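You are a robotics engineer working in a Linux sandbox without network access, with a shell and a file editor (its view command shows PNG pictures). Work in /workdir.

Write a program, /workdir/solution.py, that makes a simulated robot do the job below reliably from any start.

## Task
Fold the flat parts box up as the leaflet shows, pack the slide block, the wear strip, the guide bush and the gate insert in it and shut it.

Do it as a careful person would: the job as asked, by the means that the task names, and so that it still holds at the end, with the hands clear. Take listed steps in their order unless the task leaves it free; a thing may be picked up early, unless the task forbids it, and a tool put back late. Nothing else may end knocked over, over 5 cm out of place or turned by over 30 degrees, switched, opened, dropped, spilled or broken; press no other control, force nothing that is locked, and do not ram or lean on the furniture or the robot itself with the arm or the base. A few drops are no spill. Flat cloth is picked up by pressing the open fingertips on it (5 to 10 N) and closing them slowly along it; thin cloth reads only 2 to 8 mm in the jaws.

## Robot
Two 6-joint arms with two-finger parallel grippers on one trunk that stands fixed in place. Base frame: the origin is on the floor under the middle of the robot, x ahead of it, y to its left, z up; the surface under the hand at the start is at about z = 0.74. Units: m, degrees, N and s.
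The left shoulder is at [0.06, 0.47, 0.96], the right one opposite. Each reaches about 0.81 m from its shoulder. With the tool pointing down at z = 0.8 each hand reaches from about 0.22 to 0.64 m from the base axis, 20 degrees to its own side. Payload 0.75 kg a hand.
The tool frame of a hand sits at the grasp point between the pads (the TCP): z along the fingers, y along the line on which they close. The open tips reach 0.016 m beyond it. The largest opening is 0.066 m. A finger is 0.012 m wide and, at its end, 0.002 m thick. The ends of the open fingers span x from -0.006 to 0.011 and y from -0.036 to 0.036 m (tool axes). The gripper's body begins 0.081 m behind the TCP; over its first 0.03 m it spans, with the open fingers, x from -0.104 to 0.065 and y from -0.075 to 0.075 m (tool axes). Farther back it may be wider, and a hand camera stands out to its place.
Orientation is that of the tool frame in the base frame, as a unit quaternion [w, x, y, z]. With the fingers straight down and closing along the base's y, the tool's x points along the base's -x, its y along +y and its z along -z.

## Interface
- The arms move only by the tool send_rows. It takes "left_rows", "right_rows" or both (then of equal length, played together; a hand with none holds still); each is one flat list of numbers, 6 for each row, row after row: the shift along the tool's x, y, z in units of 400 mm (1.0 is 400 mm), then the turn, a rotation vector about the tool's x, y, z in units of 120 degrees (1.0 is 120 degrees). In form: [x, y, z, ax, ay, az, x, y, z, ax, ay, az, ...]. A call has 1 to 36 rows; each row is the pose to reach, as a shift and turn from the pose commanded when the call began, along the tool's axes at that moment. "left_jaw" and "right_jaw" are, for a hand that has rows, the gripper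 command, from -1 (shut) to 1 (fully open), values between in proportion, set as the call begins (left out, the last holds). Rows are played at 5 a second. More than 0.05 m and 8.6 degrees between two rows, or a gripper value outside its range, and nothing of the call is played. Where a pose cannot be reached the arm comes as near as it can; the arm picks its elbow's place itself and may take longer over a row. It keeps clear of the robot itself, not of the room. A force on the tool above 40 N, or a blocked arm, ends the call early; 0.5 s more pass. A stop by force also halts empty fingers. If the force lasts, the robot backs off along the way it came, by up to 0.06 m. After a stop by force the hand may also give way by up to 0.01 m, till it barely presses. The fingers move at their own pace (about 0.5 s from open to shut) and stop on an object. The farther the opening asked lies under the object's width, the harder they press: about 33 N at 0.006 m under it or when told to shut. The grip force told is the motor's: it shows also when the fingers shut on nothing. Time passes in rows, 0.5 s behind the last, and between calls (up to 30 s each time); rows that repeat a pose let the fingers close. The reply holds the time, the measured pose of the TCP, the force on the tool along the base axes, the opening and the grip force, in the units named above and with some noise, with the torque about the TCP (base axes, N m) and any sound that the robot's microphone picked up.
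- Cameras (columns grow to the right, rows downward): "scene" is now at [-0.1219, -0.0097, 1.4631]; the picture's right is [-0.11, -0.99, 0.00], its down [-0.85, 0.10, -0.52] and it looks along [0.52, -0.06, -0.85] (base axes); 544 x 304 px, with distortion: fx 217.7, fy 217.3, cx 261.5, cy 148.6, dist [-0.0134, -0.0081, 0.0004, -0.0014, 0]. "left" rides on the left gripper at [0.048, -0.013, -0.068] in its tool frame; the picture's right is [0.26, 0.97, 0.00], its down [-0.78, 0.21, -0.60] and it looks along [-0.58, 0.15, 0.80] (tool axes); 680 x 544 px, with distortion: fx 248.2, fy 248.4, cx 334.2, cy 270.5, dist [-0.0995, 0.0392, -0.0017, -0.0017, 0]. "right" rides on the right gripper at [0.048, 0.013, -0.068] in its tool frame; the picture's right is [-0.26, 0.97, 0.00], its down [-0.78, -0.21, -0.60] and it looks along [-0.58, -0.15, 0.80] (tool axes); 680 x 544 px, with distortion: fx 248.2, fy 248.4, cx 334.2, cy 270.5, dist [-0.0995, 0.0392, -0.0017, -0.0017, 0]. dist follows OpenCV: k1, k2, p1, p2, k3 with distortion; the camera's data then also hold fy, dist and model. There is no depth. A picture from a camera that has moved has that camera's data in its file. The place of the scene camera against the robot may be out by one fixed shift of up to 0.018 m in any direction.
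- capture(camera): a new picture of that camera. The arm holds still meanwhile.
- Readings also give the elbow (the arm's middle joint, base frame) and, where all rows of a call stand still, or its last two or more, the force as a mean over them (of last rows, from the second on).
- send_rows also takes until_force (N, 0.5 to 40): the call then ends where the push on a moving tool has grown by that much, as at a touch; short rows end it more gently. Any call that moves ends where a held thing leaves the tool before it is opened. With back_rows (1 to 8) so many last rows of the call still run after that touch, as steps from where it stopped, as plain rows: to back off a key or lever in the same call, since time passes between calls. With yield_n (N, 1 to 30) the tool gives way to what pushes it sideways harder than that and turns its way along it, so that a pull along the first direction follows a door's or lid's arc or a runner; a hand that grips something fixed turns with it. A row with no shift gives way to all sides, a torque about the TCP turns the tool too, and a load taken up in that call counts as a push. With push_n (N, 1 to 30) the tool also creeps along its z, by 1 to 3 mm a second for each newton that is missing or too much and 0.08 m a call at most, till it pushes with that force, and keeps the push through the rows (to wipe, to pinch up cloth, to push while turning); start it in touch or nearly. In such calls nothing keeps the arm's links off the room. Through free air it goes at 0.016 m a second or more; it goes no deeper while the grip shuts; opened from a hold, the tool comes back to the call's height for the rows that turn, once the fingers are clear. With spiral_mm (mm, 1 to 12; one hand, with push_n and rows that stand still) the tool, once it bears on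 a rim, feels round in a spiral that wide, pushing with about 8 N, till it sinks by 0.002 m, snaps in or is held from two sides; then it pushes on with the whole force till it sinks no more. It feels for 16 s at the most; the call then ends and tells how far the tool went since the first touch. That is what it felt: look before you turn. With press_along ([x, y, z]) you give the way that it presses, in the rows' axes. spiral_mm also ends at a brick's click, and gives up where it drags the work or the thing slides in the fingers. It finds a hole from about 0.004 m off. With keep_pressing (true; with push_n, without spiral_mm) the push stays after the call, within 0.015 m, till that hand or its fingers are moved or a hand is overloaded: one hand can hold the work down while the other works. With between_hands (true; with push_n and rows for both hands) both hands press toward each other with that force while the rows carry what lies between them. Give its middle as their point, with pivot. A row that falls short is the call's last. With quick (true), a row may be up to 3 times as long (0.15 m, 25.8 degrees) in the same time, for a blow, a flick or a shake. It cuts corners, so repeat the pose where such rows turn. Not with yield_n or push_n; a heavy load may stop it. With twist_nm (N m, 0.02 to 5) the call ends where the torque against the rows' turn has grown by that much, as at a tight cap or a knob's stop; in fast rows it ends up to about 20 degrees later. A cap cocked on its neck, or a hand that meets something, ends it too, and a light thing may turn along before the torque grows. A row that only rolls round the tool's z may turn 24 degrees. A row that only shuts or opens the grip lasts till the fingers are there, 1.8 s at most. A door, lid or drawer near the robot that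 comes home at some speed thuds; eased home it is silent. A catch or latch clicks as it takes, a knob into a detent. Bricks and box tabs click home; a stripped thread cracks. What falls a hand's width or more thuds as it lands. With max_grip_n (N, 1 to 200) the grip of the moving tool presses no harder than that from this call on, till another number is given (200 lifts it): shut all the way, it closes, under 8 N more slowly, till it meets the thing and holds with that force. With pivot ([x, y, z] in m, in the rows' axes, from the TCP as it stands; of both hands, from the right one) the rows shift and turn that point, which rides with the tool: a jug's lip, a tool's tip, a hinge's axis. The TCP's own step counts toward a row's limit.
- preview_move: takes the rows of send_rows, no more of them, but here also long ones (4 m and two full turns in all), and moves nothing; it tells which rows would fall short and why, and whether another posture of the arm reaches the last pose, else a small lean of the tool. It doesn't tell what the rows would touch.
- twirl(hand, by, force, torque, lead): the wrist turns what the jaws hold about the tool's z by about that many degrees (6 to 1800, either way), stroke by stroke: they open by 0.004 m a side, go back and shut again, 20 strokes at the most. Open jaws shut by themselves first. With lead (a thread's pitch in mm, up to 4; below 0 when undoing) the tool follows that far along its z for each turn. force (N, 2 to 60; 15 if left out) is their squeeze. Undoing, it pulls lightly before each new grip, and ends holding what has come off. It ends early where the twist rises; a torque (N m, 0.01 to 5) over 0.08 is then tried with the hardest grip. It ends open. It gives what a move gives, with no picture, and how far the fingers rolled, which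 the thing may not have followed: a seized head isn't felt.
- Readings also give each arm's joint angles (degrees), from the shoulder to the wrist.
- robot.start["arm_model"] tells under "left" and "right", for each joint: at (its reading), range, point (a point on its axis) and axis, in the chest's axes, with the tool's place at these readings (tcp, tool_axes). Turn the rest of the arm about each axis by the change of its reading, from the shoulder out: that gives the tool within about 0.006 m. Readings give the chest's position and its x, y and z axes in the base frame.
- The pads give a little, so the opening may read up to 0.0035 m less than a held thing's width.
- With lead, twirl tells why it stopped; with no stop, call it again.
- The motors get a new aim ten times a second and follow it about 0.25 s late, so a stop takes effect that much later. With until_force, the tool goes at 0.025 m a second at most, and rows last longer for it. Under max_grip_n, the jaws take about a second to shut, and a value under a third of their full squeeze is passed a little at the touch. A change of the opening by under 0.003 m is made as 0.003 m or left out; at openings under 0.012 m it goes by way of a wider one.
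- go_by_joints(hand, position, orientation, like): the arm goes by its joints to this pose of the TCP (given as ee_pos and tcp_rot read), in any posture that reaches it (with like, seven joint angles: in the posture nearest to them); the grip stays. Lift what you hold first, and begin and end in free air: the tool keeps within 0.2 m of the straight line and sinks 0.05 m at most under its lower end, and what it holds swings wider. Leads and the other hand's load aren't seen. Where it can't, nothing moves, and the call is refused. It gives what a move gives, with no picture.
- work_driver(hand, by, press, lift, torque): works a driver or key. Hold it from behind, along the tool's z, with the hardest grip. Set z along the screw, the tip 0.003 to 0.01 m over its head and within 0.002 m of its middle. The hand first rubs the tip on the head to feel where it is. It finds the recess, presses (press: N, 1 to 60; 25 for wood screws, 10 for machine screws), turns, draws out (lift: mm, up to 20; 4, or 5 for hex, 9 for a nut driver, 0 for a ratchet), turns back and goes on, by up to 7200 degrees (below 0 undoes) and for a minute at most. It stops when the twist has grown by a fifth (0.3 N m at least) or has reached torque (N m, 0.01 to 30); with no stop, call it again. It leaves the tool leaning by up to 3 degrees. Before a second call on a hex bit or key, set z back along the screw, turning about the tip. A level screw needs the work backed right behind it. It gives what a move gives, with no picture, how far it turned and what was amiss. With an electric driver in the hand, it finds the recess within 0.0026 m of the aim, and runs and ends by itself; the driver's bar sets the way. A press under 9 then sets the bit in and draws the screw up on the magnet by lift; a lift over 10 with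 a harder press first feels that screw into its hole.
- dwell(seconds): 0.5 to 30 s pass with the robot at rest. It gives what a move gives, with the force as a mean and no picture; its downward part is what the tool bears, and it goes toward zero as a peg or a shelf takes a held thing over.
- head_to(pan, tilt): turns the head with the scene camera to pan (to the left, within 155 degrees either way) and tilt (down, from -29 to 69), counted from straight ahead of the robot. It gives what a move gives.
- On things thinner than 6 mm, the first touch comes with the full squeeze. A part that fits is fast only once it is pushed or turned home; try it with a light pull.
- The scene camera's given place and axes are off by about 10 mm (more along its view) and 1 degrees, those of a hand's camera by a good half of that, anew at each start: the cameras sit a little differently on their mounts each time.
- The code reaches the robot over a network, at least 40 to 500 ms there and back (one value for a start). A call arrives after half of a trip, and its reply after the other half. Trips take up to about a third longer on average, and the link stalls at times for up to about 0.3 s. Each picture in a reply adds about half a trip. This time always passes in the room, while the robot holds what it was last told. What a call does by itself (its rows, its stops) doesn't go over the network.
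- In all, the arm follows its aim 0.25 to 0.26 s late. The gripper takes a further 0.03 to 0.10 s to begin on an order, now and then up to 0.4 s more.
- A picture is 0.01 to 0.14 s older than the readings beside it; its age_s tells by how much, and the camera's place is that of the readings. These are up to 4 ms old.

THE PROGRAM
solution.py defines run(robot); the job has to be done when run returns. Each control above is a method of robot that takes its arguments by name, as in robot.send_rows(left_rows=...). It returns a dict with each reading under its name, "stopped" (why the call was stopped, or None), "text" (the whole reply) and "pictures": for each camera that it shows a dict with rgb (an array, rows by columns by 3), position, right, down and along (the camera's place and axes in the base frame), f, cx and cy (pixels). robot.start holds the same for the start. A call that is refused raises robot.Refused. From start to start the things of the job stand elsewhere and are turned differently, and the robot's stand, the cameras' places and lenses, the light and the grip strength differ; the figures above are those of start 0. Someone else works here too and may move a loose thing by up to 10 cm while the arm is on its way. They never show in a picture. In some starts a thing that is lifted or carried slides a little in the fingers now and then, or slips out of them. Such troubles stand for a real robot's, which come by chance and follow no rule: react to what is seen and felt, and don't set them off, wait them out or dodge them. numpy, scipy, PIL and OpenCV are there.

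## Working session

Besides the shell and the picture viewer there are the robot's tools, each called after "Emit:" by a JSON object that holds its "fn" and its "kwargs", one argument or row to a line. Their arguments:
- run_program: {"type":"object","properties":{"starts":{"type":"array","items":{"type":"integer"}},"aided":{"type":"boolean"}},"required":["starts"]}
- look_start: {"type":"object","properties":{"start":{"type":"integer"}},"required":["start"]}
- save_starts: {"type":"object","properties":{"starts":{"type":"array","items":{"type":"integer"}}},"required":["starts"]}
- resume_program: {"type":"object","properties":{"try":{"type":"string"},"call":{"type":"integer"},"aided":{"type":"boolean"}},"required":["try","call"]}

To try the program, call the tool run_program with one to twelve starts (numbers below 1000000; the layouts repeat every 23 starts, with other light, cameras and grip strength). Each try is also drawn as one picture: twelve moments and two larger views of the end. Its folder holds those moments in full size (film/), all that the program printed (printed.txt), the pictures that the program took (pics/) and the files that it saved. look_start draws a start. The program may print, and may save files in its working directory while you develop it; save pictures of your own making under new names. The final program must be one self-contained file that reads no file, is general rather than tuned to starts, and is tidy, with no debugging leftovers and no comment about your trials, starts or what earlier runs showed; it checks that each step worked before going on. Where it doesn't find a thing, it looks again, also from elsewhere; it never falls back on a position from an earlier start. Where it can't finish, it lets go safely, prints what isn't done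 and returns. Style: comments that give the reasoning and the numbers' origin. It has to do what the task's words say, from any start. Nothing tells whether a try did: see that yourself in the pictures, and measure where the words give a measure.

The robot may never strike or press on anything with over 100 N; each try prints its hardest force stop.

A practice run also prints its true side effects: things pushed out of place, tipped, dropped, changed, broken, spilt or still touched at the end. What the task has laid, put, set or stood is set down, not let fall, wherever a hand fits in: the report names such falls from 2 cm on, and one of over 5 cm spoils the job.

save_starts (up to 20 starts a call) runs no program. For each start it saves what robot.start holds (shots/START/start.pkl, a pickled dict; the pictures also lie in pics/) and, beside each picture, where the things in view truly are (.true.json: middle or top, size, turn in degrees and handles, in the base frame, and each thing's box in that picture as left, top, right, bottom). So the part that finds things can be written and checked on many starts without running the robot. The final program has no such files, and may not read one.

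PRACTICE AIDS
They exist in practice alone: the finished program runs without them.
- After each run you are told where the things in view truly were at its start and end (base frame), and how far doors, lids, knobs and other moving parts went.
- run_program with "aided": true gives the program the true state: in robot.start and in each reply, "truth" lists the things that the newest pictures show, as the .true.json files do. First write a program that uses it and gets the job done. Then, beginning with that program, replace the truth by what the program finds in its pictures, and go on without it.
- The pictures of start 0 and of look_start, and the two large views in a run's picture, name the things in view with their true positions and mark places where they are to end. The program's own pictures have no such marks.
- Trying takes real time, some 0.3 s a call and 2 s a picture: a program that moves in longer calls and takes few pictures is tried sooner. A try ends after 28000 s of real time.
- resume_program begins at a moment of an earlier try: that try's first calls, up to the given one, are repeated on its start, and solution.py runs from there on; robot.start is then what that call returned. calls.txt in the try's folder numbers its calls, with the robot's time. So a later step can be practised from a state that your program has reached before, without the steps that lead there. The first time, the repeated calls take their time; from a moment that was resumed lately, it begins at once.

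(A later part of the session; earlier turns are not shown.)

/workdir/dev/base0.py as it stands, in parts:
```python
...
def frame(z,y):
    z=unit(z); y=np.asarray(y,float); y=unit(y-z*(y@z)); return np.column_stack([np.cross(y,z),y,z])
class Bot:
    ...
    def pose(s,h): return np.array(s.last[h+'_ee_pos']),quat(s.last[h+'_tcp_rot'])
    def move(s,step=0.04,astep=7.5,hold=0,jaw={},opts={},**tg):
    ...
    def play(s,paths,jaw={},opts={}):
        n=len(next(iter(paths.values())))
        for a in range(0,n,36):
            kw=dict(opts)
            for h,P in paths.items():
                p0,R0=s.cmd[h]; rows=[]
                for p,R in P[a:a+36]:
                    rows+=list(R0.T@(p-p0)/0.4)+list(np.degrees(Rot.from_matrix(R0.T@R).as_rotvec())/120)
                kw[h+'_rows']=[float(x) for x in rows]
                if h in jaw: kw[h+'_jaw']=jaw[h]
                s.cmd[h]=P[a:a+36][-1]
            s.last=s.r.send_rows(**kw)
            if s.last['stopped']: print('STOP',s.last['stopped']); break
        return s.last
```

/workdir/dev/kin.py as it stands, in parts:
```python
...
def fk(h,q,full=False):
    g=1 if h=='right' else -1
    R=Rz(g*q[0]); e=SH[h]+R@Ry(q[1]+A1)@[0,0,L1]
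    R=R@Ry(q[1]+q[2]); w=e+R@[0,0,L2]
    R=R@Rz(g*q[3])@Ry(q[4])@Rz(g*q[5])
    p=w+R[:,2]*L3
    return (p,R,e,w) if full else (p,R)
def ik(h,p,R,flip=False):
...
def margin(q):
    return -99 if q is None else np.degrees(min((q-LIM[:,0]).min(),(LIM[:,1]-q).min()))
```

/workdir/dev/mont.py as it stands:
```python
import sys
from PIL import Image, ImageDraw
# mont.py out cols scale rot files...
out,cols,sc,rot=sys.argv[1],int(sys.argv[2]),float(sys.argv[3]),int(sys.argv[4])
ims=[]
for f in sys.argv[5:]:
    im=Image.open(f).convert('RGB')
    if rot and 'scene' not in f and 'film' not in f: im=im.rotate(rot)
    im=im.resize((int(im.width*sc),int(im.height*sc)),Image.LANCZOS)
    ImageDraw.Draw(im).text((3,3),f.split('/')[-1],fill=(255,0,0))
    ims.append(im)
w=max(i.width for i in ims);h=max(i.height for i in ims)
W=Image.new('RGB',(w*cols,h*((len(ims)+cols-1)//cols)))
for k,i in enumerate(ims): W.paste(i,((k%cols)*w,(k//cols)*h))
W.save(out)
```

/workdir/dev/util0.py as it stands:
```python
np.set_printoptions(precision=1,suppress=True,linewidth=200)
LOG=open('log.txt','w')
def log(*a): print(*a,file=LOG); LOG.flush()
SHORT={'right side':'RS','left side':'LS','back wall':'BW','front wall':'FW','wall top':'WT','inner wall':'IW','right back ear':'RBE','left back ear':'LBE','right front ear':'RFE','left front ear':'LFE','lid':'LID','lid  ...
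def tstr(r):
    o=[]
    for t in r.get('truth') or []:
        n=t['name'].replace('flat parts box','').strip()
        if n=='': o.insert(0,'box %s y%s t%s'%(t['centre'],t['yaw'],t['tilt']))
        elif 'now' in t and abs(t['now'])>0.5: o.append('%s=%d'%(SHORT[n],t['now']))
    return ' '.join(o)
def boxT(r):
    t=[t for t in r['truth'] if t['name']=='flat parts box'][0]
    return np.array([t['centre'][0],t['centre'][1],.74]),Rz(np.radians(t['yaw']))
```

Emit:
{"fn": "run_program", "kwargs": {
  "starts": [0],
  "aided": true
}}

```text
start 0: the program ran to its end; ended at 42 s after 33 calls; force stops 0; side effects: none; picture: runs/006_start0/film.png
truly, at the start (base frame, m): flat parts box middle [0.352, -0.146, 0.741], turned -98.0 degrees; slide block middle [0.473, 0.059, 0.761], turned 160.0 degrees; flat parts box inside top [0.354, -0.146, 0.743], turned -98.0 degrees; wear strip middle [0.417, 0.172, 0.76], turned 160.0 degrees; guide bush middle [0.387, 0.091, 0.761], turned 160.0 degrees; gate insert middle [0.503, 0.14, 0.76], turned 160.0 degrees; flat parts box right side middle [0.336, -0.261, 0.741], turned to 0.0 degrees (shut 90.0, open 0.0); flat parts box back wall middle [0.448, -0.159, 0.741], turned to -0.0 degrees (shut 90.0, open 0.0); flat parts box right back ear middle [0.431, -0.274, 0.741], turned to 0.0 degrees (shut 90.0, open 0.0); flat parts box front wall middle [0.257, -0.132, 0.741], turned to -0.0 degrees (shut 90.0, open 0.0); flat parts box right front ear middle [0.239, -0.247, 0.741], turned to -0.0 degrees (shut 90.0, open 0.0); grey kit board middle [0.449, 0.123, 0.746], turned 160.0 degrees; flat parts box wall top middle [0.23, -0.128, 0.741], turned to -0.0 degrees (shut 90.0, open 0.0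); flat parts box left side middle [0.369, -0.031, 0.741], turned to 0.0 degrees (shut 90.0, open 0.0); flat parts box lid middle [0.538, -0.172, 0.741], turned to 0.0 degrees (shut 90.0, open 0.0); flat parts box right lid wing middle [0.526, -0.277, 0.741], turned to 0.0 degrees (shut 90.0, open 0.0)
truly, at the end (base frame, m): flat parts box middle [0.352, -0.146, 0.741], turned -98.0 degrees; slide block middle [0.473, 0.059, 0.761], turned 160.0 degrees; flat parts box inside top [0.354, -0.146, 0.743], turned -98.0 degrees; wear strip middle [0.417, 0.172, 0.76], turned 160.0 degrees; guide bush middle [0.387, 0.091, 0.761], turned 160.0 degrees; gate insert middle [0.503, 0.14, 0.76], turned 160.0 degrees; flat parts box left side middle [0.369, -0.031, 0.741], turned to 0.0 degrees (shut 90.0, open 0.0); flat parts box left front ear middle [0.272, -0.017, 0.741], turned to -0.0 degrees (shut 90.0, open 0.0); flat parts box right side middle [0.336, -0.261, 0.741], turned to 0.0 degrees (shut 90.0, open 0.0); flat parts box right back ear middle [0.431, -0.274, 0.741], turned to 0.0 degrees (shut 90.0, open 0.0); grey kit board middle [0.449, 0.123, 0.746], turned 160.0 degrees; flat parts box left back ear middle [0.464, -0.045, 0.741], turned to 0.0 degrees (shut 90.0, open 0.0); flat parts box right front ear middle [0.239, -0.247, 0.741], turned to -0.0 degrees (shut 90.0, open 0.0); flat parts box back wall middle [0.448, -0.159, 0.741], turned to -0.0 degrees (shut 90.0, open 0.0); flat parts box front wall middle [0.257, -0.132, 0.741], turned to -0.0 degrees (shut 90.0, open 0.0); flat parts box wall top middle [0.23, -0.128, 0.741], turned to -0.0 degrees (shut 90.0, open 0.0)
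truly, parts that move: flat parts box right side turns from 90 (shut) to 0 (open) degrees: 0 at the start, 0 to 0 on the way, 0 at the end; flat parts box back wall turns from 90 (shut) to 0 (open) degrees: -0 at the start, -0 to -0 on the way, -0 at the end; flat parts box right back ear turns from 90 (shut) to 0 (open) degrees: 0 at the start, 0 to 0 on the way, 0 at the end; flat parts box front wall turns from 90 (shut) to 0 (open) degrees: -0 at the start, -0 to -0 on the way, -0 at the end; flat parts box right front ear turns from 90 (shut) to 0 (open) degrees: -0 at the start, -0 to -0 on the way, -0 at the end; flat parts box wall top turns from 90 (shut) to 0 (open) degrees: -0 at the start, -0 to -0 on the way, -0 at the end; flat parts box left side turns from 90 (shut) to 0 (open) degrees: 0 at the start, 0 to 0 on the way, 0 at the end; flat parts box lid turns from 90 (shut) to 0 (open) degrees: 0 at the start, 0 to 0 on the way, 0 at the end
```

```bash
cd /workdir; P=runs/006_start0/pics; cut -c1-110 runs/006_start0/log.txt | sed 's/box.*//' ; python3 dev/mont.py /tmp/a.png 3 0.8 180 $(ls $P/*right.png | tail -n +2) $(ls $P/*left.png | tail -n +2)
```

```text
[ 53.   63.   54.9  50.6  45.3 -78.8]
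[  4.9  30.2 141.5  96.9  53.6 100.2]
down left cmd [-30.   0.  28.] got [-162.7  -16.4  118. ] F [0.5 1.8 3.5] 
down right cmd [165.  -0.  25.] got [ 96.2 -22.3 115.5] F [2.  2.2 3.2] 
down left cmd [-30.   0.  18.] got [-163.5  -19.8  108.5] F [0.5 1.  4.1] 
down right cmd [165.  -0.  15.] got [ 93.6 -26.9 107.2] F [1.4 2.4 3.1] 
down left cmd [-30.   0.  13.] got [-164.3  -21.1  104. ] F [0.6 0.9 4.4] 
down right cmd [165.  -0.  10.] got [ 92.  -30.6 103.1] F [0.8 2.1 3.6] 
down left cmd [-30.   0.   8.] got [-165.1  -22.8   99.3] F [0.4 0.7 4.2] 
down right cmd [165.  -0.   5.] got [ 91.4 -32.3  98.5] F [0.1 1.7 3.8] 
down left cmd [-30.   0.   3.] got [-165.7  -24.    94.7] F [0.2 1.2 4. ] 
down right cmd [165.  -0.   0.] got [ 89.6 -34.6  94.5] F [0.7 2.5 4.3] 
down left cmd [-30.   0.  -1.] got [-166.3  -24.9   90.6] F [0.4 1.2 4.1] 
down right cmd [165.  -0.  -4.] got [ 88.9 -36.3  90.8] F [0.  2.2 4.2] 
down left cmd [-30.   0.  -5.] got [-166.9  -26.5   87.3] F [0.2 0.8 4.1] 
down right cmd [165.  -0.  -8.] got [ 87.6 -38.2  87.5] F [0.7 2.4 4.2] 
down left cmd [-30.   0.  -9.] got [-167.7  -28.    83.1] F [0.7 1.1 4. ] 
down right cmd [165.  -0. -12.] got [ 86.4 -39.4  84.3] F [-0.2  1.8  4.5] 
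in right cmd [155.  -0.  -6.] got [ 86.6 -31.9  82.8] F [ 4.9 -4.8  1.4] 
in right cmd [145.   0.  -6.] got [ 83.2 -25.   78.6] F [ 4.3 -4.8  3.4] 
in right cmd [140.   0.  -6.] got [ 82.  -20.3  76.8] F [ 4.4 -4.6  4.1] 
in right cmd [135.   0.  -6.] got [ 80.  -16.1  74.6] F [ 3.6 -4.7  4. ] 
in right cmd [130.   0.  -6.] got [ 77.4 -11.7  73.6] F [ 4.  -4.6  3.5] 
in right cmd [125.   0.  -6.] got [76.1 -7.5 72.1] F [ 4.1 -5.2  3.4] 
in right cmd [120.   0.  -6.] got [73.9 -4.  70.3] F [ 3.6 -4.7  3.5] 
in right cmd [115.  -0.  -6.] got [72.3  0.7 68.1] F [ 3.9 -4.7  4. ] 
up right cmd [115.  -0.   5.] got [75.4  4.3 70.2] F [ 1.1  0.7 -7.3] 
up right cmd [115.  -0.  10.] got [76.9  6.6 74.6] F [ 1.   1.6 -6.9] 
up right cmd [112.  -0.  20.] got [78.9 13.9 81.6] F [ 0.7  2.5 -3.9] 
up right cmd [105.  -0.  25.] got [76.6 23.4 87.9] F [ 2.9 -2.2  0.3] 
up right cmd [95. -0. 25.] got [73.5 32.9 87.7] F [ 4.  -5.8  2.7] 
out right cmd [160.  -0.  25.] got [ 94.6 -19.4 107.3] F [-4.8  7.1 -2.6] 
```

View /tmp/a.png

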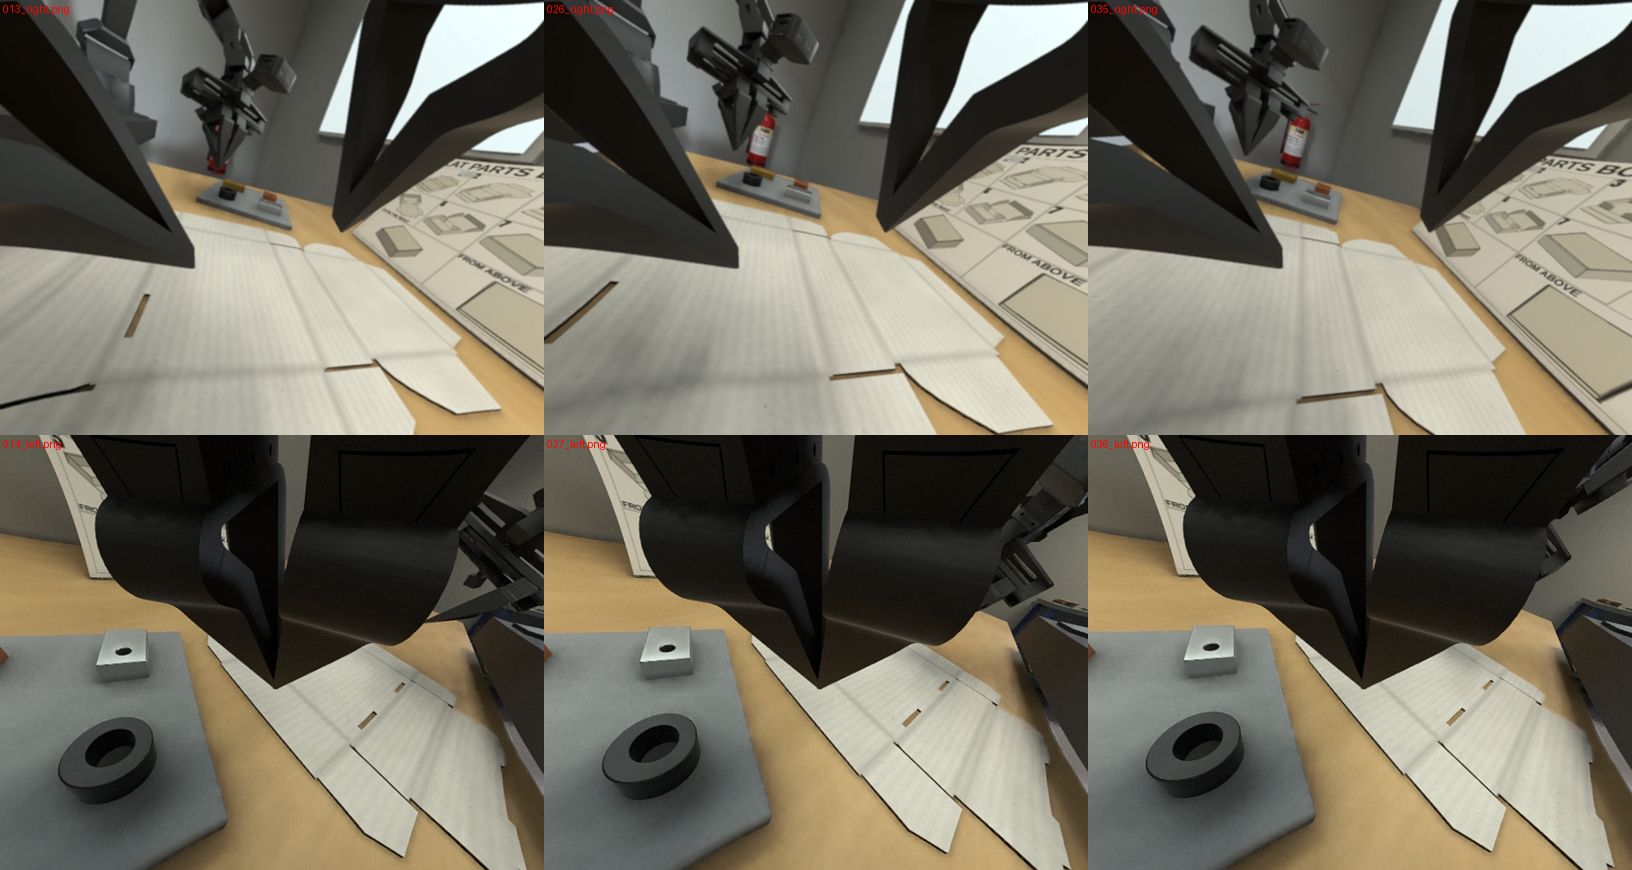

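```bash
cd /workdir; cat > /tmp/exp.py <<'E'
def rows_for(p0,R0,P):
    rows=[]
    for p,R in P: rows+=list(R0.T@(p-p0)/0.4)+list(np.degrees(Rot.from_matrix(R0.T@R).as_rotvec())/120)
    return [float(x) for x in rows]
def run(robot):
    b=Bot(robot); o,B=boxT(robot.start)
    def W(p): return o+B@np.array(p)/1000
    def tool(tip,z,y,off=(0.004,0,0.016)):
        R=frame(B@np.array(z,float),B@np.array(y,float)); return W(tip)-R@np.array(off),R
    zl=[.7,-.1,-.75]; yl=[0,1,0]
    a=np.radians(55); zr=[-np.sin(a),0,-np.cos(a)]; yr=[np.cos(a),0,-np.sin(a)]
    offR=(0.004,0.035,0.016)
    TL=tool([-30,0,60],zl,yl); TR=tool([165,0,50],zr,yr,offR)
    r=robot.preview_move(left_rows=rows_for(*b.cmd['left'],[TL])); log({k:v for k,v in r.items() if k!='truth'})
    r=robot.preview_move(right_rows=rows_for(*b.cmd['right'],[TR])); log(r['text'])
    r=robot.preview_move(left_rows=rows_for(*b.cmd['left'],[TL]),right_rows=rows_for(*b.cmd['right'],[TR])); log(r['text'])
    r=b.move(right=TR,hold=2); log(r['text']); log(r.keys())
    r=b.move(left=TL,hold=2); log(r['text'])
    robot.capture(camera='scene')
E
cat dev/base0.py dev/kin.py dev/util0.py /tmp/exp.py > solution.py
```

```text
(no output)
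```

Emit:
{"fn": "run_program", "kwargs": {
  "starts": [0],
  "aided": true
}}

```text
start 0: the program ran to its end; ended at 9 s after 6 calls; force stops 0; side effects: none; picture: runs/007_start0/film.png
truly, at the start (base frame, m): flat parts box middle [0.352, -0.146, 0.741], turned -98.0 degrees; slide block middle [0.473, 0.059, 0.761], turned 160.0 degrees; flat parts box inside top [0.354, -0.146, 0.743], turned -98.0 degrees; wear strip middle [0.417, 0.172, 0.76], turned 160.0 degrees; guide bush middle [0.387, 0.091, 0.761], turned 160.0 degrees; gate insert middle [0.503, 0.14, 0.76], turned 160.0 degrees; flat parts box right side middle [0.336, -0.261, 0.741], turned to 0.0 degrees (shut 90.0, open 0.0); flat parts box back wall middle [0.448, -0.159, 0.741], turned to -0.0 degrees (shut 90.0, open 0.0); flat parts box right back ear middle [0.431, -0.274, 0.741], turned to 0.0 degrees (shut 90.0, open 0.0); flat parts box front wall middle [0.257, -0.132, 0.741], turned to -0.0 degrees (shut 90.0, open 0.0); flat parts box right front ear middle [0.239, -0.247, 0.741], turned to -0.0 degrees (shut 90.0, open 0.0); grey kit board middle [0.449, 0.123, 0.746], turned 160.0 degrees; flat parts box wall top middle [0.23, -0.128, 0.741], turned to -0.0 degrees (shut 90.0, open 0.0); flat parts box left side middle [0.369, -0.031, 0.741], turned to 0.0 degrees (shut 90.0, open 0.0); flat parts box lid middle [0.538, -0.172, 0.741], turned to 0.0 degrees (shut 90.0, open 0.0); flat parts box right lid wing middle [0.526, -0.277, 0.741], turned to 0.0 degrees (shut 90.0, open 0.0)
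truly, at the end (base frame, m): flat parts box middle [0.352, -0.146, 0.741], turned -98.0 degrees; slide block middle [0.473, 0.059, 0.761], turned 160.0 degrees; flat parts box inside top [0.354, -0.146, 0.743], turned -98.0 degrees; wear strip middle [0.417, 0.172, 0.76], turned 160.0 degrees; guide bush middle [0.387, 0.091, 0.761], turned 160.0 degrees; gate insert middle [0.503, 0.14, 0.76], turned 160.0 degrees; flat parts box left side middle [0.369, -0.031, 0.741], turned to 0.0 degrees (shut 90.0, open 0.0); flat parts box front wall middle [0.257, -0.132, 0.741], turned to -0.0 degrees (shut 90.0, open 0.0); flat parts box back wall middle [0.448, -0.159, 0.741], turned to -0.0 degrees (shut 90.0, open 0.0); flat parts box left front ear middle [0.272, -0.017, 0.741], turned to -0.0 degrees (shut 90.0, open 0.0); flat parts box left back ear middle [0.464, -0.045, 0.741], turned to 0.0 degrees (shut 90.0, open 0.0); flat parts box wall top middle [0.23, -0.128, 0.741], turned to -0.0 degrees (shut 90.0, open 0.0); flat parts box right side middle [0.336, -0.261, 0.741], turned to 0.0 degrees (shut 90.0, open 0.0); flat parts box inner wall middle [0.202, -0.124, 0.741], turned to 0.0 degrees (shut 90.0, open 0.0); flat parts box right back ear middle [0.431, -0.274, 0.741], turned to 0.0 degrees (shut 90.0, open 0.0); flat parts box right front ear middle [0.239, -0.247, 0.741], turned to -0.0 degrees (shut 90.0, open 0.0)
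truly, parts that move: flat parts box right side turns from 90 (shut) to 0 (open) degrees: 0 at the start, 0 to 0 on the way, 0 at the end; flat parts box back wall turns from 90 (shut) to 0 (open) degrees: -0 at the start, -0 to -0 on the way, -0 at the end; flat parts box right back ear turns from 90 (shut) to 0 (open) degrees: 0 at the start, 0 to 0 on the way, 0 at the end; flat parts box front wall turns from 90 (shut) to 0 (open) degrees: -0 at the start, -0 to -0 on the way, -0 at the end; flat parts box right front ear turns from 90 (shut) to 0 (open) degrees: -0 at the start, -0 to -0 on the way, -0 at the end; flat parts box wall top turns from 90 (shut) to 0 (open) degrees: -0 at the start, -0 to -0 on the way, -0 at the end; flat parts box left side turns from 90 (shut) to 0 (open) degrees: 0 at the start, 0 to 0 on the way, 0 at the end; flat parts box lid turns from 90 (shut) to 0 (open) degrees: 0 at the start, 0 to 0 on the way, 0 at the end
```

```bash
cd /workdir; cat runs/007_start0/log.txt | grep -v -E "chest|head pan|grasp_force|_torque|width"
```

```text
{'stopped': None, 'text': 'every row is in reach', 'every row is in reach': '', 'pictures': {}}
right hand would fall short: row 1 (row 1: joint 6 at its end (1 is at the shoulder); short by 0.071 m and 64.0 degrees; another posture of the arm reaches the last pose)
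right hand would fall short: row 1 (row 1: joint 6 at its end (1 is at the shoulder); short by 0.071 m and 64.0 degrees; another posture of the arm reaches the last pose)
time: 4.3
left_ee_pos: [0.3735, 0.1866, 1.0164]
left_tcp_rot: [-0.004, 0.002, 1.0, 0.005]
left_force: [-0.5, 2.1, -1.9]
left_joint angles: [42.2, 13.1, 0.0, 81.2, -0.1, 86.4, 42.0]
left_elbow: [0.153, 0.3851, 1.2392]
right_ee_pos: [0.3452, -0.253, 0.8967]
right_tcp_rot: [0.335, -0.66, 0.672, -0.024]
right_force: [6.2, 5.8, -2.3]
right_joint angles: [35.6, -7.1, 0.0, 142.5, 28.0, 6.2, -80.2]
right_elbow: [0.0781, -0.4571, 1.2651]
right hand out of reach, approached as far as the arm can: row 14 (row 14: the arm can't take that pose from this posture; short by 0.006 m and 5.0 degrees)
right joints allow a turn about the tool's z of: [260.0, -100.0]
time: 8.4
left_ee_pos: [0.362, -0.1065, 0.8152]
left_tcp_rot: [0.206, 0.713, 0.599, -0.301]
left_force: [-9.5, 11.3, 4.2]
left_mean force: [-7.88, 10.33, 2.41]
left_joint angles: [52.8, 56.3, 0.0, 56.3, 46.1, 48.7, -72.8]
left_elbow: [0.231, 0.2449, 1.077]
right_ee_pos: [0.345, -0.2532, 0.8967]
right_tcp_rot: [0.336, -0.658, 0.673, -0.023]
right_force: [6.2, 4.3, -1.4]
right_mean force: [5.48, 5.05, -1.68]
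right_joint angles: [35.5, -7.2, 0.0, 142.7, 30.7, 6.1, -82.7]
right_elbow: [0.0769, -0.458, 1.265]
left joints allow a turn about the tool's z of: [100.0, -240.0]
```

```bash
cd /workdir; cat >> dev/kin.py <<'E'
def curq(b,h): return np.radians(np.delete(b.last[h+'_joint angles'],2))
def ik_near(h,p,R,q0):
    c=[q for q in (ik(h,p,R),ik(h,p,R,True)) if margin(q)>0]
    return min(c,key=lambda q:np.abs(q-q0).sum()) if c else None
def jpath(h,q0,q1,n=None):
    if n is None:
        P=[fk(h,q0+(q1-q0)*k/20) for k in range(21)]
        m=max(max(np.linalg.norm(a[0]-c[0])/.04,np.degrees(Rot.from_matrix(a[1].T@c[1]).magnitude())/7.5) for a,c in zip(P,P[1:]))
        return max(1,int(np.ceil(max(m*20,np.degrees(np.abs(q1-q0).max())/9))))
    return [fk(h,q0+(q1-q0)*k/n) for k in range(1,n+1)]
def travel(b,jaw={},flip={},**tg):
    Q={}
    for h,T in tg.items():
        q0=ik_near(h,*b.cmd[h],curq(b,h)); q1=ik(h,*T,flip.get(h,False)); assert margin(q1)>0,(h,q1); Q[h]=(q0,q1)
    n=max(jpath(h,*Q[h]) for h in Q)
    r=b.play({h:jpath(h,*Q[h],n)+[tg[h]]*2 for h in Q},jaw)
    for k in r['text'].split('\n'):
        if 'reach' in k: print(k)
    return r
E
cat > /tmp/exp.py <<'E'
def run(robot):
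    b=Bot(robot); o,B=boxT(robot.start)
    def W(p): return o+B@np.array(p)/1000
    def tool(tip,z,y,off=(0.004,0,0.016)):
        R=frame(B@np.array(z,float),B@np.array(y,float)); return W(tip)-R@np.array(off),R
    def rep(tag,h,off=(0.004,0,0.016)):
        p,R=b.pose(h); pc,Rc=b.cmd[h]
        log(tag,h[0],'cmd',B.T@(pc+Rc@off-o)*1000,'got',B.T@(p+R@off-o)*1000,'F',B.T@b.last.get(h+'_mean force',b.last[h+'_force']),tstr(b.last),b.last['stopped'] or '')
    zl=[.7,-.1,-.75]; yl=[0,1,0]
    a=np.radians(55); zr=[-np.sin(a),0,-np.cos(a)]; yr=[np.cos(a),0,-np.sin(a)]
    offR=(0.004,0.035,0.016)
    travel(b,left=tool([-50,0,80],zl,yl),right=tool([165,0,80],zr,yr,offR),jaw={'left':-1,'right':1})
    robot.capture(camera='scene')
    for z in (25,15,10,5,0,-4,-8,-12):
        b.move(left=tool([-50,0,z+3],zl,yl),right=tool([165,0,z],zr,yr,offR),hold=2,step=.01)
        rep('down','left'); rep('down','right',offR)
    robot.capture(camera='right');robot.capture(camera='left');robot.capture(camera='scene')
    for x in (155,145,140,135,130,125,120,115):
        b.move(right=tool([x,0,-6],zr,yr,offR),hold=2,step=.005); rep('in','right',offR)
    robot.capture(camera='right');robot.capture(camera='left');robot.capture(camera='scene')
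    for x,z in ((115,5),(115,10),(112,20),(105,25),(95,25)):
        b.move(right=tool([x,0,z],zr,yr,offR),hold=2,step=.005); rep('up','right',offR)
    robot.capture(camera='right');robot.capture(camera='left');robot.capture(camera='scene')
    b.move(right=tool([160,0,25],zr,yr,offR),hold=2,step=.01); rep('out','right',offR)
E
cat dev/base0.py dev/kin.py dev/util0.py /tmp/exp.py > solution.py
```

```text
(no output)
```

Emit:
{"fn": "run_program", "kwargs": {
  "starts": [0],
  "aided": true
}}

```text
start 0: the program ran to its end; ended at 46 s after 33 calls; force stops 1, the hardest at 40 N; side effects: rb is still touched; picture: runs/008_start0/film.png
truly, at the start (base frame, m): flat parts box middle [0.352, -0.146, 0.741], turned -98.0 degrees; slide block middle [0.473, 0.059, 0.761], turned 160.0 degrees; flat parts box inside top [0.354, -0.146, 0.743], turned -98.0 degrees; wear strip middle [0.417, 0.172, 0.76], turned 160.0 degrees; guide bush middle [0.387, 0.091, 0.761], turned 160.0 degrees; gate insert middle [0.503, 0.14, 0.76], turned 160.0 degrees; flat parts box right side middle [0.336, -0.261, 0.741], turned to 0.0 degrees (shut 90.0, open 0.0); flat parts box back wall middle [0.448, -0.159, 0.741], turned to -0.0 degrees (shut 90.0, open 0.0); flat parts box right back ear middle [0.431, -0.274, 0.741], turned to 0.0 degrees (shut 90.0, open 0.0); flat parts box front wall middle [0.257, -0.132, 0.741], turned to -0.0 degrees (shut 90.0, open 0.0); flat parts box right front ear middle [0.239, -0.247, 0.741], turned to -0.0 degrees (shut 90.0, open 0.0); grey kit board middle [0.449, 0.123, 0.746], turned 160.0 degrees; flat parts box wall top middle [0.23, -0.128, 0.741], turned to -0.0 degrees (shut 90.0, open 0.0);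 flat parts box left side middle [0.369, -0.031, 0.741], turned to 0.0 degrees (shut 90.0, open 0.0); flat parts box lid middle [0.538, -0.172, 0.741], turned to 0.0 degrees (shut 90.0, open 0.0); flat parts box right lid wing middle [0.526, -0.277, 0.741], turned to 0.0 degrees (shut 90.0, open 0.0)
truly, at the end (base frame, m): flat parts box middle [0.372, -0.141, 0.742], turned -98.0 degrees; slide block middle [0.473, 0.059, 0.761], turned 160.0 degrees; flat parts box inside top [0.373, -0.141, 0.743], turned -98.0 degrees; wear strip middle [0.417, 0.172, 0.76], turned 160.0 degrees; guide bush middle [0.387, 0.091, 0.761], turned 160.0 degrees; gate insert middle [0.503, 0.14, 0.76], turned 160.0 degrees; flat parts box left side middle [0.388, -0.026, 0.742], turned to 0.2 degrees (shut 90.0, open 0.0); flat parts box right side middle [0.355, -0.256, 0.742], turned to 0.0 degrees (shut 90.0, open 0.0); flat parts box front wall middle [0.276, -0.127, 0.742], turned to 0.0 degrees (shut 90.0, open 0.0); flat parts box left front ear middle [0.291, -0.012, 0.742], turned to 0.2 degrees (shut 90.0, open 0.0); flat parts box back wall middle [0.467, -0.154, 0.742], turned to -0.0 degrees (shut 90.0, open 0.0); flat parts box left back ear middle [0.483, -0.039, 0.742], turned to 0.1 degrees (shut 90.0, open 0.0); flat parts box wall top middle [0.249, -0.123, 0.742], turned to -0.0 degrees (shut 90.0, open 0.0); flat parts box right back ear middle [0.45, -0.269, 0.742], turned to 0.2 degrees (shut 90.0, open 0.0); flat parts box right front ear middle [0.259, -0.242, 0.742], turned to 0.1 degrees (shut 90.0, open 0.0); flat parts box inner wall middle [0.221, -0.119, 0.742], turned to -0.0 degrees (shut 90.0, open 0.0)
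truly, parts that move: flat parts box right side turns from 90 (shut) to 0 (open) degrees: 0 at the start, 0 to 0.1 on the way, 0 at the end; flat parts box back wall turns from 90 (shut) to 0 (open) degrees: -0 at the start, -0 to -0 on the way, -0 at the end; flat parts box right back ear turns from 90 (shut) to 0 (open) degrees: 0 at the start, 0 to 0.2 on the way, 0.2 at the end; flat parts box front wall turns from 90 (shut) to 0 (open) degrees: -0 at the start, -0 to -0 on the way, 0 at the end; flat parts box right front ear turns from 90 (shut) to 0 (open) degrees: -0 at the start, -0 to 0.1 on the way, 0.1 at the end; flat parts box wall top turns from 90 (shut) to 0 (open) degrees: -0 at the start, -0 to -0 on the way, -0 at the end; flat parts box left side turns from 90 (shut) to 0 (open) degrees: 0 at the start, 0 to 0.2 on the way, 0.2 at the end; flat parts box lid turns from 90 (shut) to 0 (open) degrees: 0 at the start, 0 to 0 on the way, 0 at the end
STOP stopped in row 4 (left hand): the force on the tool passed its limit at 40 N (the readings are from after the stop); the commanded pose is now the measured one
```

```bash
cd /workdir; R=$(ls -d runs/* | tail -1); P=$R/pics; cat $R/log.txt ; python3 dev/mont.py /tmp/a.png 3 0.8 180 $(ls $P/*right.png | tail -n +2) $(ls $P/*left.png | tail -n +2)
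```

```text
down l cmd [-50.  -0.  28.] got [-52.2   0.2  29.2] F [-8.5 -8.3  4.5] box [0.352, -0.146, 0.741] y-98.0 t0 
down r cmd [165.  -0.  25.] got [161.8  -1.9  29. ] F [ 1.1 -3.1  4.6] box [0.352, -0.146, 0.741] y-98.0 t0 
down l cmd [-50.  -0.  18.] got [-52.2   0.3  18.7] F [-8.3 -7.9  4.9] box [0.352, -0.146, 0.741] y-98.0 t0 
down r cmd [165.  -0.  15.] got [162.   -1.1  19.4] F [ 1.6 -4.1  4.8] box [0.352, -0.146, 0.741] y-98.0 t0 
down l cmd [-50.  -0.  13.] got [-50.3   2.2  16.8] F [-8.4 -7.8  6.6] box [0.353, -0.147, 0.741] y-98.0 t0 
down r cmd [165.  -0.  10.] got [162.2  -1.5  14.1] F [ 1.8 -4.1  5. ] box [0.353, -0.147, 0.741] y-98.0 t0 
down l cmd [-50.  -0.   8.] got [-49.2   2.5  16.7] F [-7.9 -6.9  8.8] box [0.353, -0.148, 0.741] y-98.0 t0 
down r cmd [165.  -0.   5.] got [162.2  -1.7   8.9] F [ 1.3 -4.1  4.8] box [0.353, -0.148, 0.741] y-98.0 t0 
down l cmd [-50.  -0.   3.] got [-47.3   4.3  16.6] F [-7.5 -6.2 11.4] box [0.355, -0.15, 0.741] y-98.0 t0 
down r cmd [165.  -0.   0.] got [162.1  -0.4   4.2] F [ 1.3 -4.   5.3] box [0.355, -0.15, 0.741] y-98.0 t0 
down l cmd [-50.  -0.  -1.] got [-45.6   5.5  16.4] F [-10.   -8.5  15.1] box [0.356, -0.152, 0.741] y-98.0 t0 
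down r cmd [165.  -0.  -4.] got [162.3  -0.3   0.1] F [ 1.2 -3.5  5.4] box [0.356, -0.152, 0.741] y-98.0 t0 
down l cmd [-50.  -0.  -5.] got [-44.8   6.2  16.3] F [-9.7 -8.2 17.8] box [0.356, -0.153, 0.741] y-98.0 t0 
down r cmd [165.  -0.  -8.] got [162.2  -0.   -4.4] F [ 1.3 -4.   5.2] box [0.356, -0.153, 0.741] y-98.0 t0 
down l cmd [-50.  -0.  -9.] got [-43.1   7.7  16.3] F [-10.2  -7.9  19.5] box [0.357, -0.155, 0.741] y-98.0 t0 
down r cmd [165.  -0. -12.] got [162.5   0.   -5.3] F [ 5.3 -7.2 16.4] box [0.357, -0.155, 0.741] y-98.0 t0 
in r cmd [155.  -0.  -6.] got [155.3   0.9  -4.6] F [ 7.6 -3.1  1.2] box [0.357, -0.155, 0.741] y-98.0 t0 
in r cmd [145.   0.  -6.] got [154.8   6.5  -4.7] F [15.5 -3.7  6.6] box [0.357, -0.155, 0.741] y-98.0 t0 
in r cmd [140.   0.  -6.] got [153.5   9.1  -5. ] F [19.3 -4.1  6.8] box [0.359, -0.154, 0.741] y-97.0 t0 
in r cmd [135.   0.  -6.] got [151.4  13.   -4.7] F [21.3 -4.8  8.2] box [0.362, -0.152, 0.741] y-97.0 t0 
in r cmd [130.   0.  -6.] got [150.   14.9  -4.8] F [24.  -4.3  8.1] box [0.364, -0.151, 0.741] y-97.0 t0 
in r cmd [125.   0.  -6.] got [147.1  17.8  -4.9] F [25.1 -2.8  6.8] box [0.367, -0.149, 0.741] y-97.0 t0 
in r cmd [120.   0.  -6.] got [143.3  19.2  -4.6] F [27.  -3.   8.8] box [0.371, -0.144, 0.742] y-97.0 t0 stopped in row 4 (left hand): the force on the tool passed its limit at 40 N (the readings are from after the stop); the commanded pose is now the measured one
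in r cmd [115.  -0.  -6.] got [140.3  19.   -4.1] F [ 1.9 -3.5  4.2] box [0.371, -0.141, 0.742] y-98.0 t0 
up r cmd [115.  -0.   5.] got [138.8  19.7   2.5] F [-1.   3.9 -9.1] box [0.372, -0.141, 0.742] y-98.0 t0 
up r cmd [115.  -0.  10.] got [138.7  19.9   7.5] F [-1.1  4.6 -9.1] box [0.372, -0.141, 0.742] y-98.0 t0 
up r cmd [112.  -0.  20.] got [136.5  19.5  18.1] F [-0.4  3.7 -8.9] box [0.372, -0.141, 0.742] y-98.0 t0 
up r cmd [105.  -0.  25.] got [130.4  17.4  21.8] F [ 0.7  1.9 -7.5] box [0.372, -0.141, 0.742] y-98.0 t0 
up r cmd [95. -0. 25.] got [121.4  16.7  22.6] F [ 1.7 -1.4 -5.9] box [0.372, -0.141, 0.742] y-98.0 t0 
out r cmd [160.  -0.  25.] got [182.6  16.5  23.7] F [-1.4  4.9 -7.7] box [0.372, -0.141, 0.742] y-98.0 t0 
```

View /tmp/a.png

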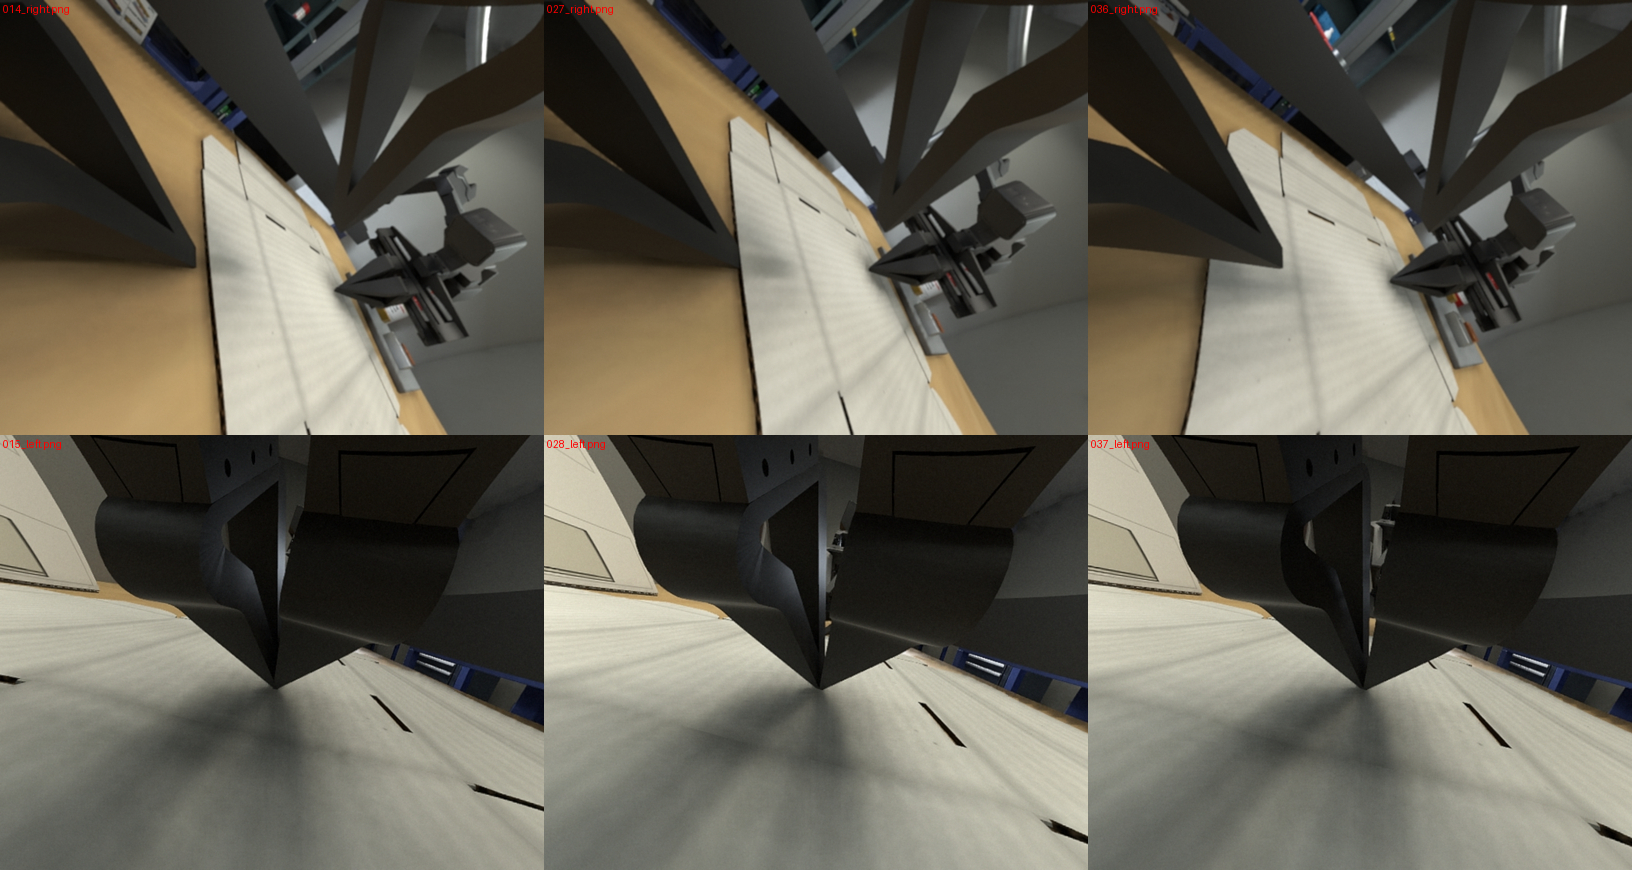

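```bash
cd /workdir; python3 - <<'E'
s=open('dev/base0.py').read()
s=s.replace("""            if s.last['stopped']: print('STOP',s.last['stopped']); break
""","""            if s.last['stopped']:
                log('STOP',s.last['stopped'])
                for h in paths: s.cmd[h]=s.pose(h)
                break
""")
open('dev/base0.py','w').write(s)
E
cat > /tmp/exp.py <<'E'
def run(robot):
    b=Bot(robot); o,B=boxT(robot.start)
    E={'left':np.zeros(3),'right':np.zeros(3)}
    OFF={'left':np.array((0.004,0,0.016)),'right':np.array((0.004,0.035,0.016))}
    def W(p): return o+B@np.array(p)/1000
    def tool(h,tip,z,y):
        R=frame(B@np.array(z,float),B@np.array(y,float)); return W(tip+E[h])-R@OFF[h],R
    def got(h):
        p,R=b.pose(h); return B.T@(p+R@OFF[h]-o)*1000-E[h]
    def rep(tag,h):
        pc,Rc=b.cmd[h]
        log(tag,h[0],'cmd',B.T@(pc+Rc@OFF[h]-o)*1000-E[h],'got',got(h),'F',B.T@b.last.get(h+'_mean force',b.last[h+'_force']),tstr(b.last))
    def cap(): robot.capture(camera='right');robot.capture(camera='scene')
    zl=[.7,-.1,-.75]; yl=[0,1,0]
    def Rt(x,z,a=55):
        a=np.radians(a); return tool('right',[x,0,z],[-np.sin(a),0,-np.cos(a)],[np.cos(a),0,-np.sin(a)])
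    travel(b,left=tool('left',[-50,0,80],zl,yl),right=Rt(165,80),jaw={'left':-1,'right':1})
    b.move(left=tool('left',[-50,0,35],zl,yl),right=Rt(165,25))
    b.move(left=tool('left',[-50,0,-15],zl,yl),step=.004,opts={'until_force':4}); rep('touch','left')
    E['left'][2]=got('left')[2]-3
    b.move(right=Rt(165,-20),step=.004,opts={'until_force':4}); rep('touch','right')
    E['right'][2]=got('right')[2]
    b.move(left=tool('left',[-55,-3,-12],zl,yl),right=Rt(165,2),step=.005,hold=2); rep('press','left'); rep('','right')
    cap()
    for x in (150,145,140,135):
        b.move(right=Rt(x,1),hold=2,step=.005); rep('in','right')
    for x,z in ((134,4),(132,8),(130,12),(126,16),(120,18),(115,20)):
        b.move(right=Rt(x,z),hold=2,step=.005); rep('up','right')
    cap()
    for x,z in ((110,25),(100,32),(90,35),(80,35),(70,30)):
        b.move(right=Rt(x,z),hold=2,step=.005); rep('fold','right')
        b.move(right=Rt(130,20),hold=3,step=.01); rep('  rel','right')
        if x in (100,70): cap()
    robot.dwell(seconds=10); b.move(right=Rt(130,20),hold=3,step=.01); rep('  later','right')
E
cat dev/base0.py dev/kin.py dev/util0.py /tmp/exp.py > solution.py
```

```text
(no output)
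```

Emit:
{"fn": "run_program", "kwargs": {
  "starts": [0],
  "aided": true
}}

```text
start 0: the program ran to its end; ended at 70 s after 35 calls; force stops 0; side effects: rb is still touched; picture: runs/009_start0/film.png
truly, at the start (base frame, m): flat parts box middle [0.352, -0.146, 0.741], turned -98.0 degrees; slide block middle [0.473, 0.059, 0.761], turned 160.0 degrees; flat parts box inside top [0.354, -0.146, 0.743], turned -98.0 degrees; wear strip middle [0.417, 0.172, 0.76], turned 160.0 degrees; guide bush middle [0.387, 0.091, 0.761], turned 160.0 degrees; gate insert middle [0.503, 0.14, 0.76], turned 160.0 degrees; flat parts box right side middle [0.336, -0.261, 0.741], turned to 0.0 degrees (shut 90.0, open 0.0); flat parts box back wall middle [0.448, -0.159, 0.741], turned to -0.0 degrees (shut 90.0, open 0.0); flat parts box right back ear middle [0.431, -0.274, 0.741], turned to 0.0 degrees (shut 90.0, open 0.0); flat parts box front wall middle [0.257, -0.132, 0.741], turned to -0.0 degrees (shut 90.0, open 0.0); flat parts box right front ear middle [0.239, -0.247, 0.741], turned to -0.0 degrees (shut 90.0, open 0.0); grey kit board middle [0.449, 0.123, 0.746], turned 160.0 degrees; flat parts box wall top middle [0.23, -0.128, 0.741], turned to -0.0 degrees (shut 90.0, open 0.0); flat parts box left side middle [0.369, -0.031, 0.741], turned to 0.0 degrees (shut 90.0, open 0.0); flat parts box lid middle [0.538, -0.172, 0.741], turned to 0.0 degrees (shut 90.0, open 0.0); flat parts box right lid wing middle [0.526, -0.277, 0.741], turned to 0.0 degrees (shut 90.0, open 0.0)
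truly, at the end (base frame, m): flat parts box middle [0.353, -0.147, 0.741], turned -98.0 degrees; slide block middle [0.473, 0.059, 0.761], turned 160.0 degrees; flat parts box inside top [0.355, -0.148, 0.743], turned -98.0 degrees; wear strip middle [0.417, 0.172, 0.76], turned 160.0 degrees; guide bush middle [0.387, 0.091, 0.761], turned 160.0 degrees; gate insert middle [0.503, 0.14, 0.76], turned 160.0 degrees; flat parts box left side middle [0.369, -0.032, 0.741], turned to 0.0 degrees (shut 90.0, open 0.0); flat parts box right side middle [0.337, -0.262, 0.741], turned to 0.0 degrees (shut 90.0, open 0.0); flat parts box left front ear middle [0.273, -0.019, 0.742], turned to 0.0 degrees (shut 90.0, open 0.0); flat parts box front wall middle [0.258, -0.134, 0.742], turned to 0.0 degrees (shut 90.0, open 0.0); flat parts box left back ear middle [0.464, -0.046, 0.742], turned to 0.0 degrees (shut 90.0, open 0.0); flat parts box back wall middle [0.448, -0.161, 0.741], turned to 0.0 degrees (shut 90.0, open 0.0); flat parts box right back ear middle [0.431, -0.276, 0.742], turned to 0.0 degrees (shut 90.0, open 0.0); flat parts box right front ear middle [0.24, -0.248, 0.742], turned to -0.0 degrees (shut 90.0, open 0.0); flat parts box wall top middle [0.23, -0.13, 0.742], turned to -0.0 degrees (shut 90.0, open 0.0); flat parts box inner wall middle [0.203, -0.126, 0.742], turned to -0.0 degrees (shut 90.0, open 0.0)
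truly, parts that move: flat parts box right side turns from 90 (shut) to 0 (open) degrees: 0 at the start, 0 to 0 on the way, 0 at the end; flat parts box back wall turns from 90 (shut) to 0 (open) degrees: -0 at the start, -0 to -0 on the way, 0 at the end; flat parts box right back ear turns from 90 (shut) to 0 (open) degrees: 0 at the start, 0 to 0 on the way, 0 at the end; flat parts box front wall turns from 90 (shut) to 0 (open) degrees: -0 at the start, -0 to -0 on the way, 0 at the end; flat parts box right front ear turns from 90 (shut) to 0 (open) degrees: -0 at the start, -0 to -0 on the way, -0 at the end; flat parts box wall top turns from 90 (shut) to 0 (open) degrees: -0 at the start, -0 to -0 on the way, -0 at the end; flat parts box left side turns from 90 (shut) to 0 (open) degrees: 0 at the start, 0 to 0 on the way, 0 at the end; flat parts box lid turns from 90 (shut) to 0 (open) degrees: 0 at the start, 0 to 0 on the way, 0 at the end
```

```bash
cd /workdir; R=$(ls -d runs/* | tail -1); P=$R/pics; cat $R/log.txt ; python3 dev/mont.py /tmp/a.png 4 0.6 180 $(ls $P/*right.png | tail -n +2)
```

```text
STOP stopped in row 8 (left hand): the force on the tool changed by as much as was asked; the commanded pose now lies on the row's line, as far along as the tool got
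touch l cmd [-49.4   2.9  16.7] got [-49.4   2.9  16.7] F [ 1.8  1.9 -0.7] box [0.353, -0.148, 0.741] y-98.0 t0
STOP stopped in row 3 (right hand): the force on the tool changed by as much as was asked; the commanded pose now lies on the row's line, as far along as the tool got
touch r cmd [160.4  -1.5  24.8] got [160.4  -1.5  24.8] F [ 0.3  1.8 -6.5] box [0.353, -0.148, 0.741] y-98.0 t0
press l cmd [-55.  -3. -12.] got [-50.2   3.5   2.5] F [7.4 8.7 5.7] box [0.353, -0.148, 0.741] y-98.0 t0
 r cmd [165.  -0.   2.] got [164.4  -0.4   2. ] F [-0.8  1.4 -7.6] box [0.353, -0.148, 0.741] y-98.0 t0
in r cmd [150.   0.   1.] got [150.8  -1.    2.1] F [ 1.7 -2.7 -1.7] box [0.353, -0.148, 0.741] y-98.0 t0
in r cmd [145.   0.   1.] got [145.5  -0.9   2.7] F [ 1.7 -2.4 -1.2] box [0.353, -0.148, 0.741] y-98.0 t0
in r cmd [140.   0.   1.] got [141.1   0.3   3.1] F [ 1.9 -3.7  0.4] box [0.353, -0.148, 0.741] y-98.0 t0
in r cmd [135.   0.   1.] got [135.5   0.1   3.4] F [ 2.  -3.5  0.6] box [0.353, -0.148, 0.741] y-98.0 t0
up r cmd [134.   0.   4.] got [135.5  -0.6   3.3] F [ 0.9 -1.1 -6.2] box [0.353, -0.148, 0.741] y-98.0 t0
up r cmd [132.   0.   8.] got [134.1   0.1   6.5] F [ 0.1  0.6 -8.1] box [0.353, -0.148, 0.741] y-98.0 t0
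up r cmd [130.   0.  12.] got [131.6   0.3  10.7] F [-0.   1.4 -7.7] box [0.353, -0.148, 0.741] y-98.0 t0
up r cmd [126.   0.  16.] got [128.   -1.   14.7] F [ 0.5  0.7 -7.8] box [0.353, -0.148, 0.741] y-98.0 t0
up r cmd [120.   0.  18.] got [122.6  -2.8  16.4] F [ 1.6 -0.5 -6.9] box [0.353, -0.148, 0.741] y-98.0 t0
up r cmd [115.  -0.  20.] got [118.4  -2.6  17.3] F [ 1.6 -0.7 -7.3] box [0.353, -0.148, 0.741] y-98.0 t0
fold r cmd [110.  -0.  25.] got [112.9  -2.3  22.6] F [ 1.4 -0.9 -7.3] box [0.353, -0.148, 0.741] y-98.0 t0
  rel r cmd [130.   0.  20.] got [129.2   2.7  21.7] F [-2.   3.4 -2.9] box [0.353, -0.147, 0.741] y-98.0 t0
fold r cmd [100.  -0.  32.] got [102.2  -2.9  29.1] F [ 1.1 -0.2 -7.1] box [0.353, -0.147, 0.741] y-98.0 t0
  rel r cmd [130.   0.  20.] got [129.1   4.2  25.4] F [-1.6  1.1  3.4] box [0.353, -0.147, 0.741] y-98.0 t0
fold r cmd [90. -0. 35.] got [93.3 -4.1 31.8] F [ 1.3 -0.2 -7. ] box [0.353, -0.147, 0.741] y-98.0 t0
  rel r cmd [130.   0.  20.] got [128.9   5.2  25.3] F [-1.5  1.2  3.3] box [0.353, -0.147, 0.741] y-98.0 t0
fold r cmd [80. -0. 35.] got [84.2 -3.3 31.1] F [ 1.2 -0.3 -7.2] box [0.353, -0.147, 0.741] y-98.0 t0
  rel r cmd [130.   0.  20.] got [130.    3.9  25.1] F [-1.6  1.2  3.1] box [0.353, -0.147, 0.741] y-98.0 t0
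fold r cmd [70.  0. 30.] got [72.1 -0.  33. ] F [ 3.5 -4.7  4. ] box [0.353, -0.147, 0.741] y-98.0 t0
  rel r cmd [130.   0.  20.] got [129.8   4.8  24.7] F [-1.5  1.6  3.1] box [0.353, -0.147, 0.741] y-98.0 t0
  later r cmd [130.   0.  20.] got [130.2   2.7  23.9] F [-0.7 -0.4  2.5] box [0.353, -0.147, 0.741] y-98.0 t0
```

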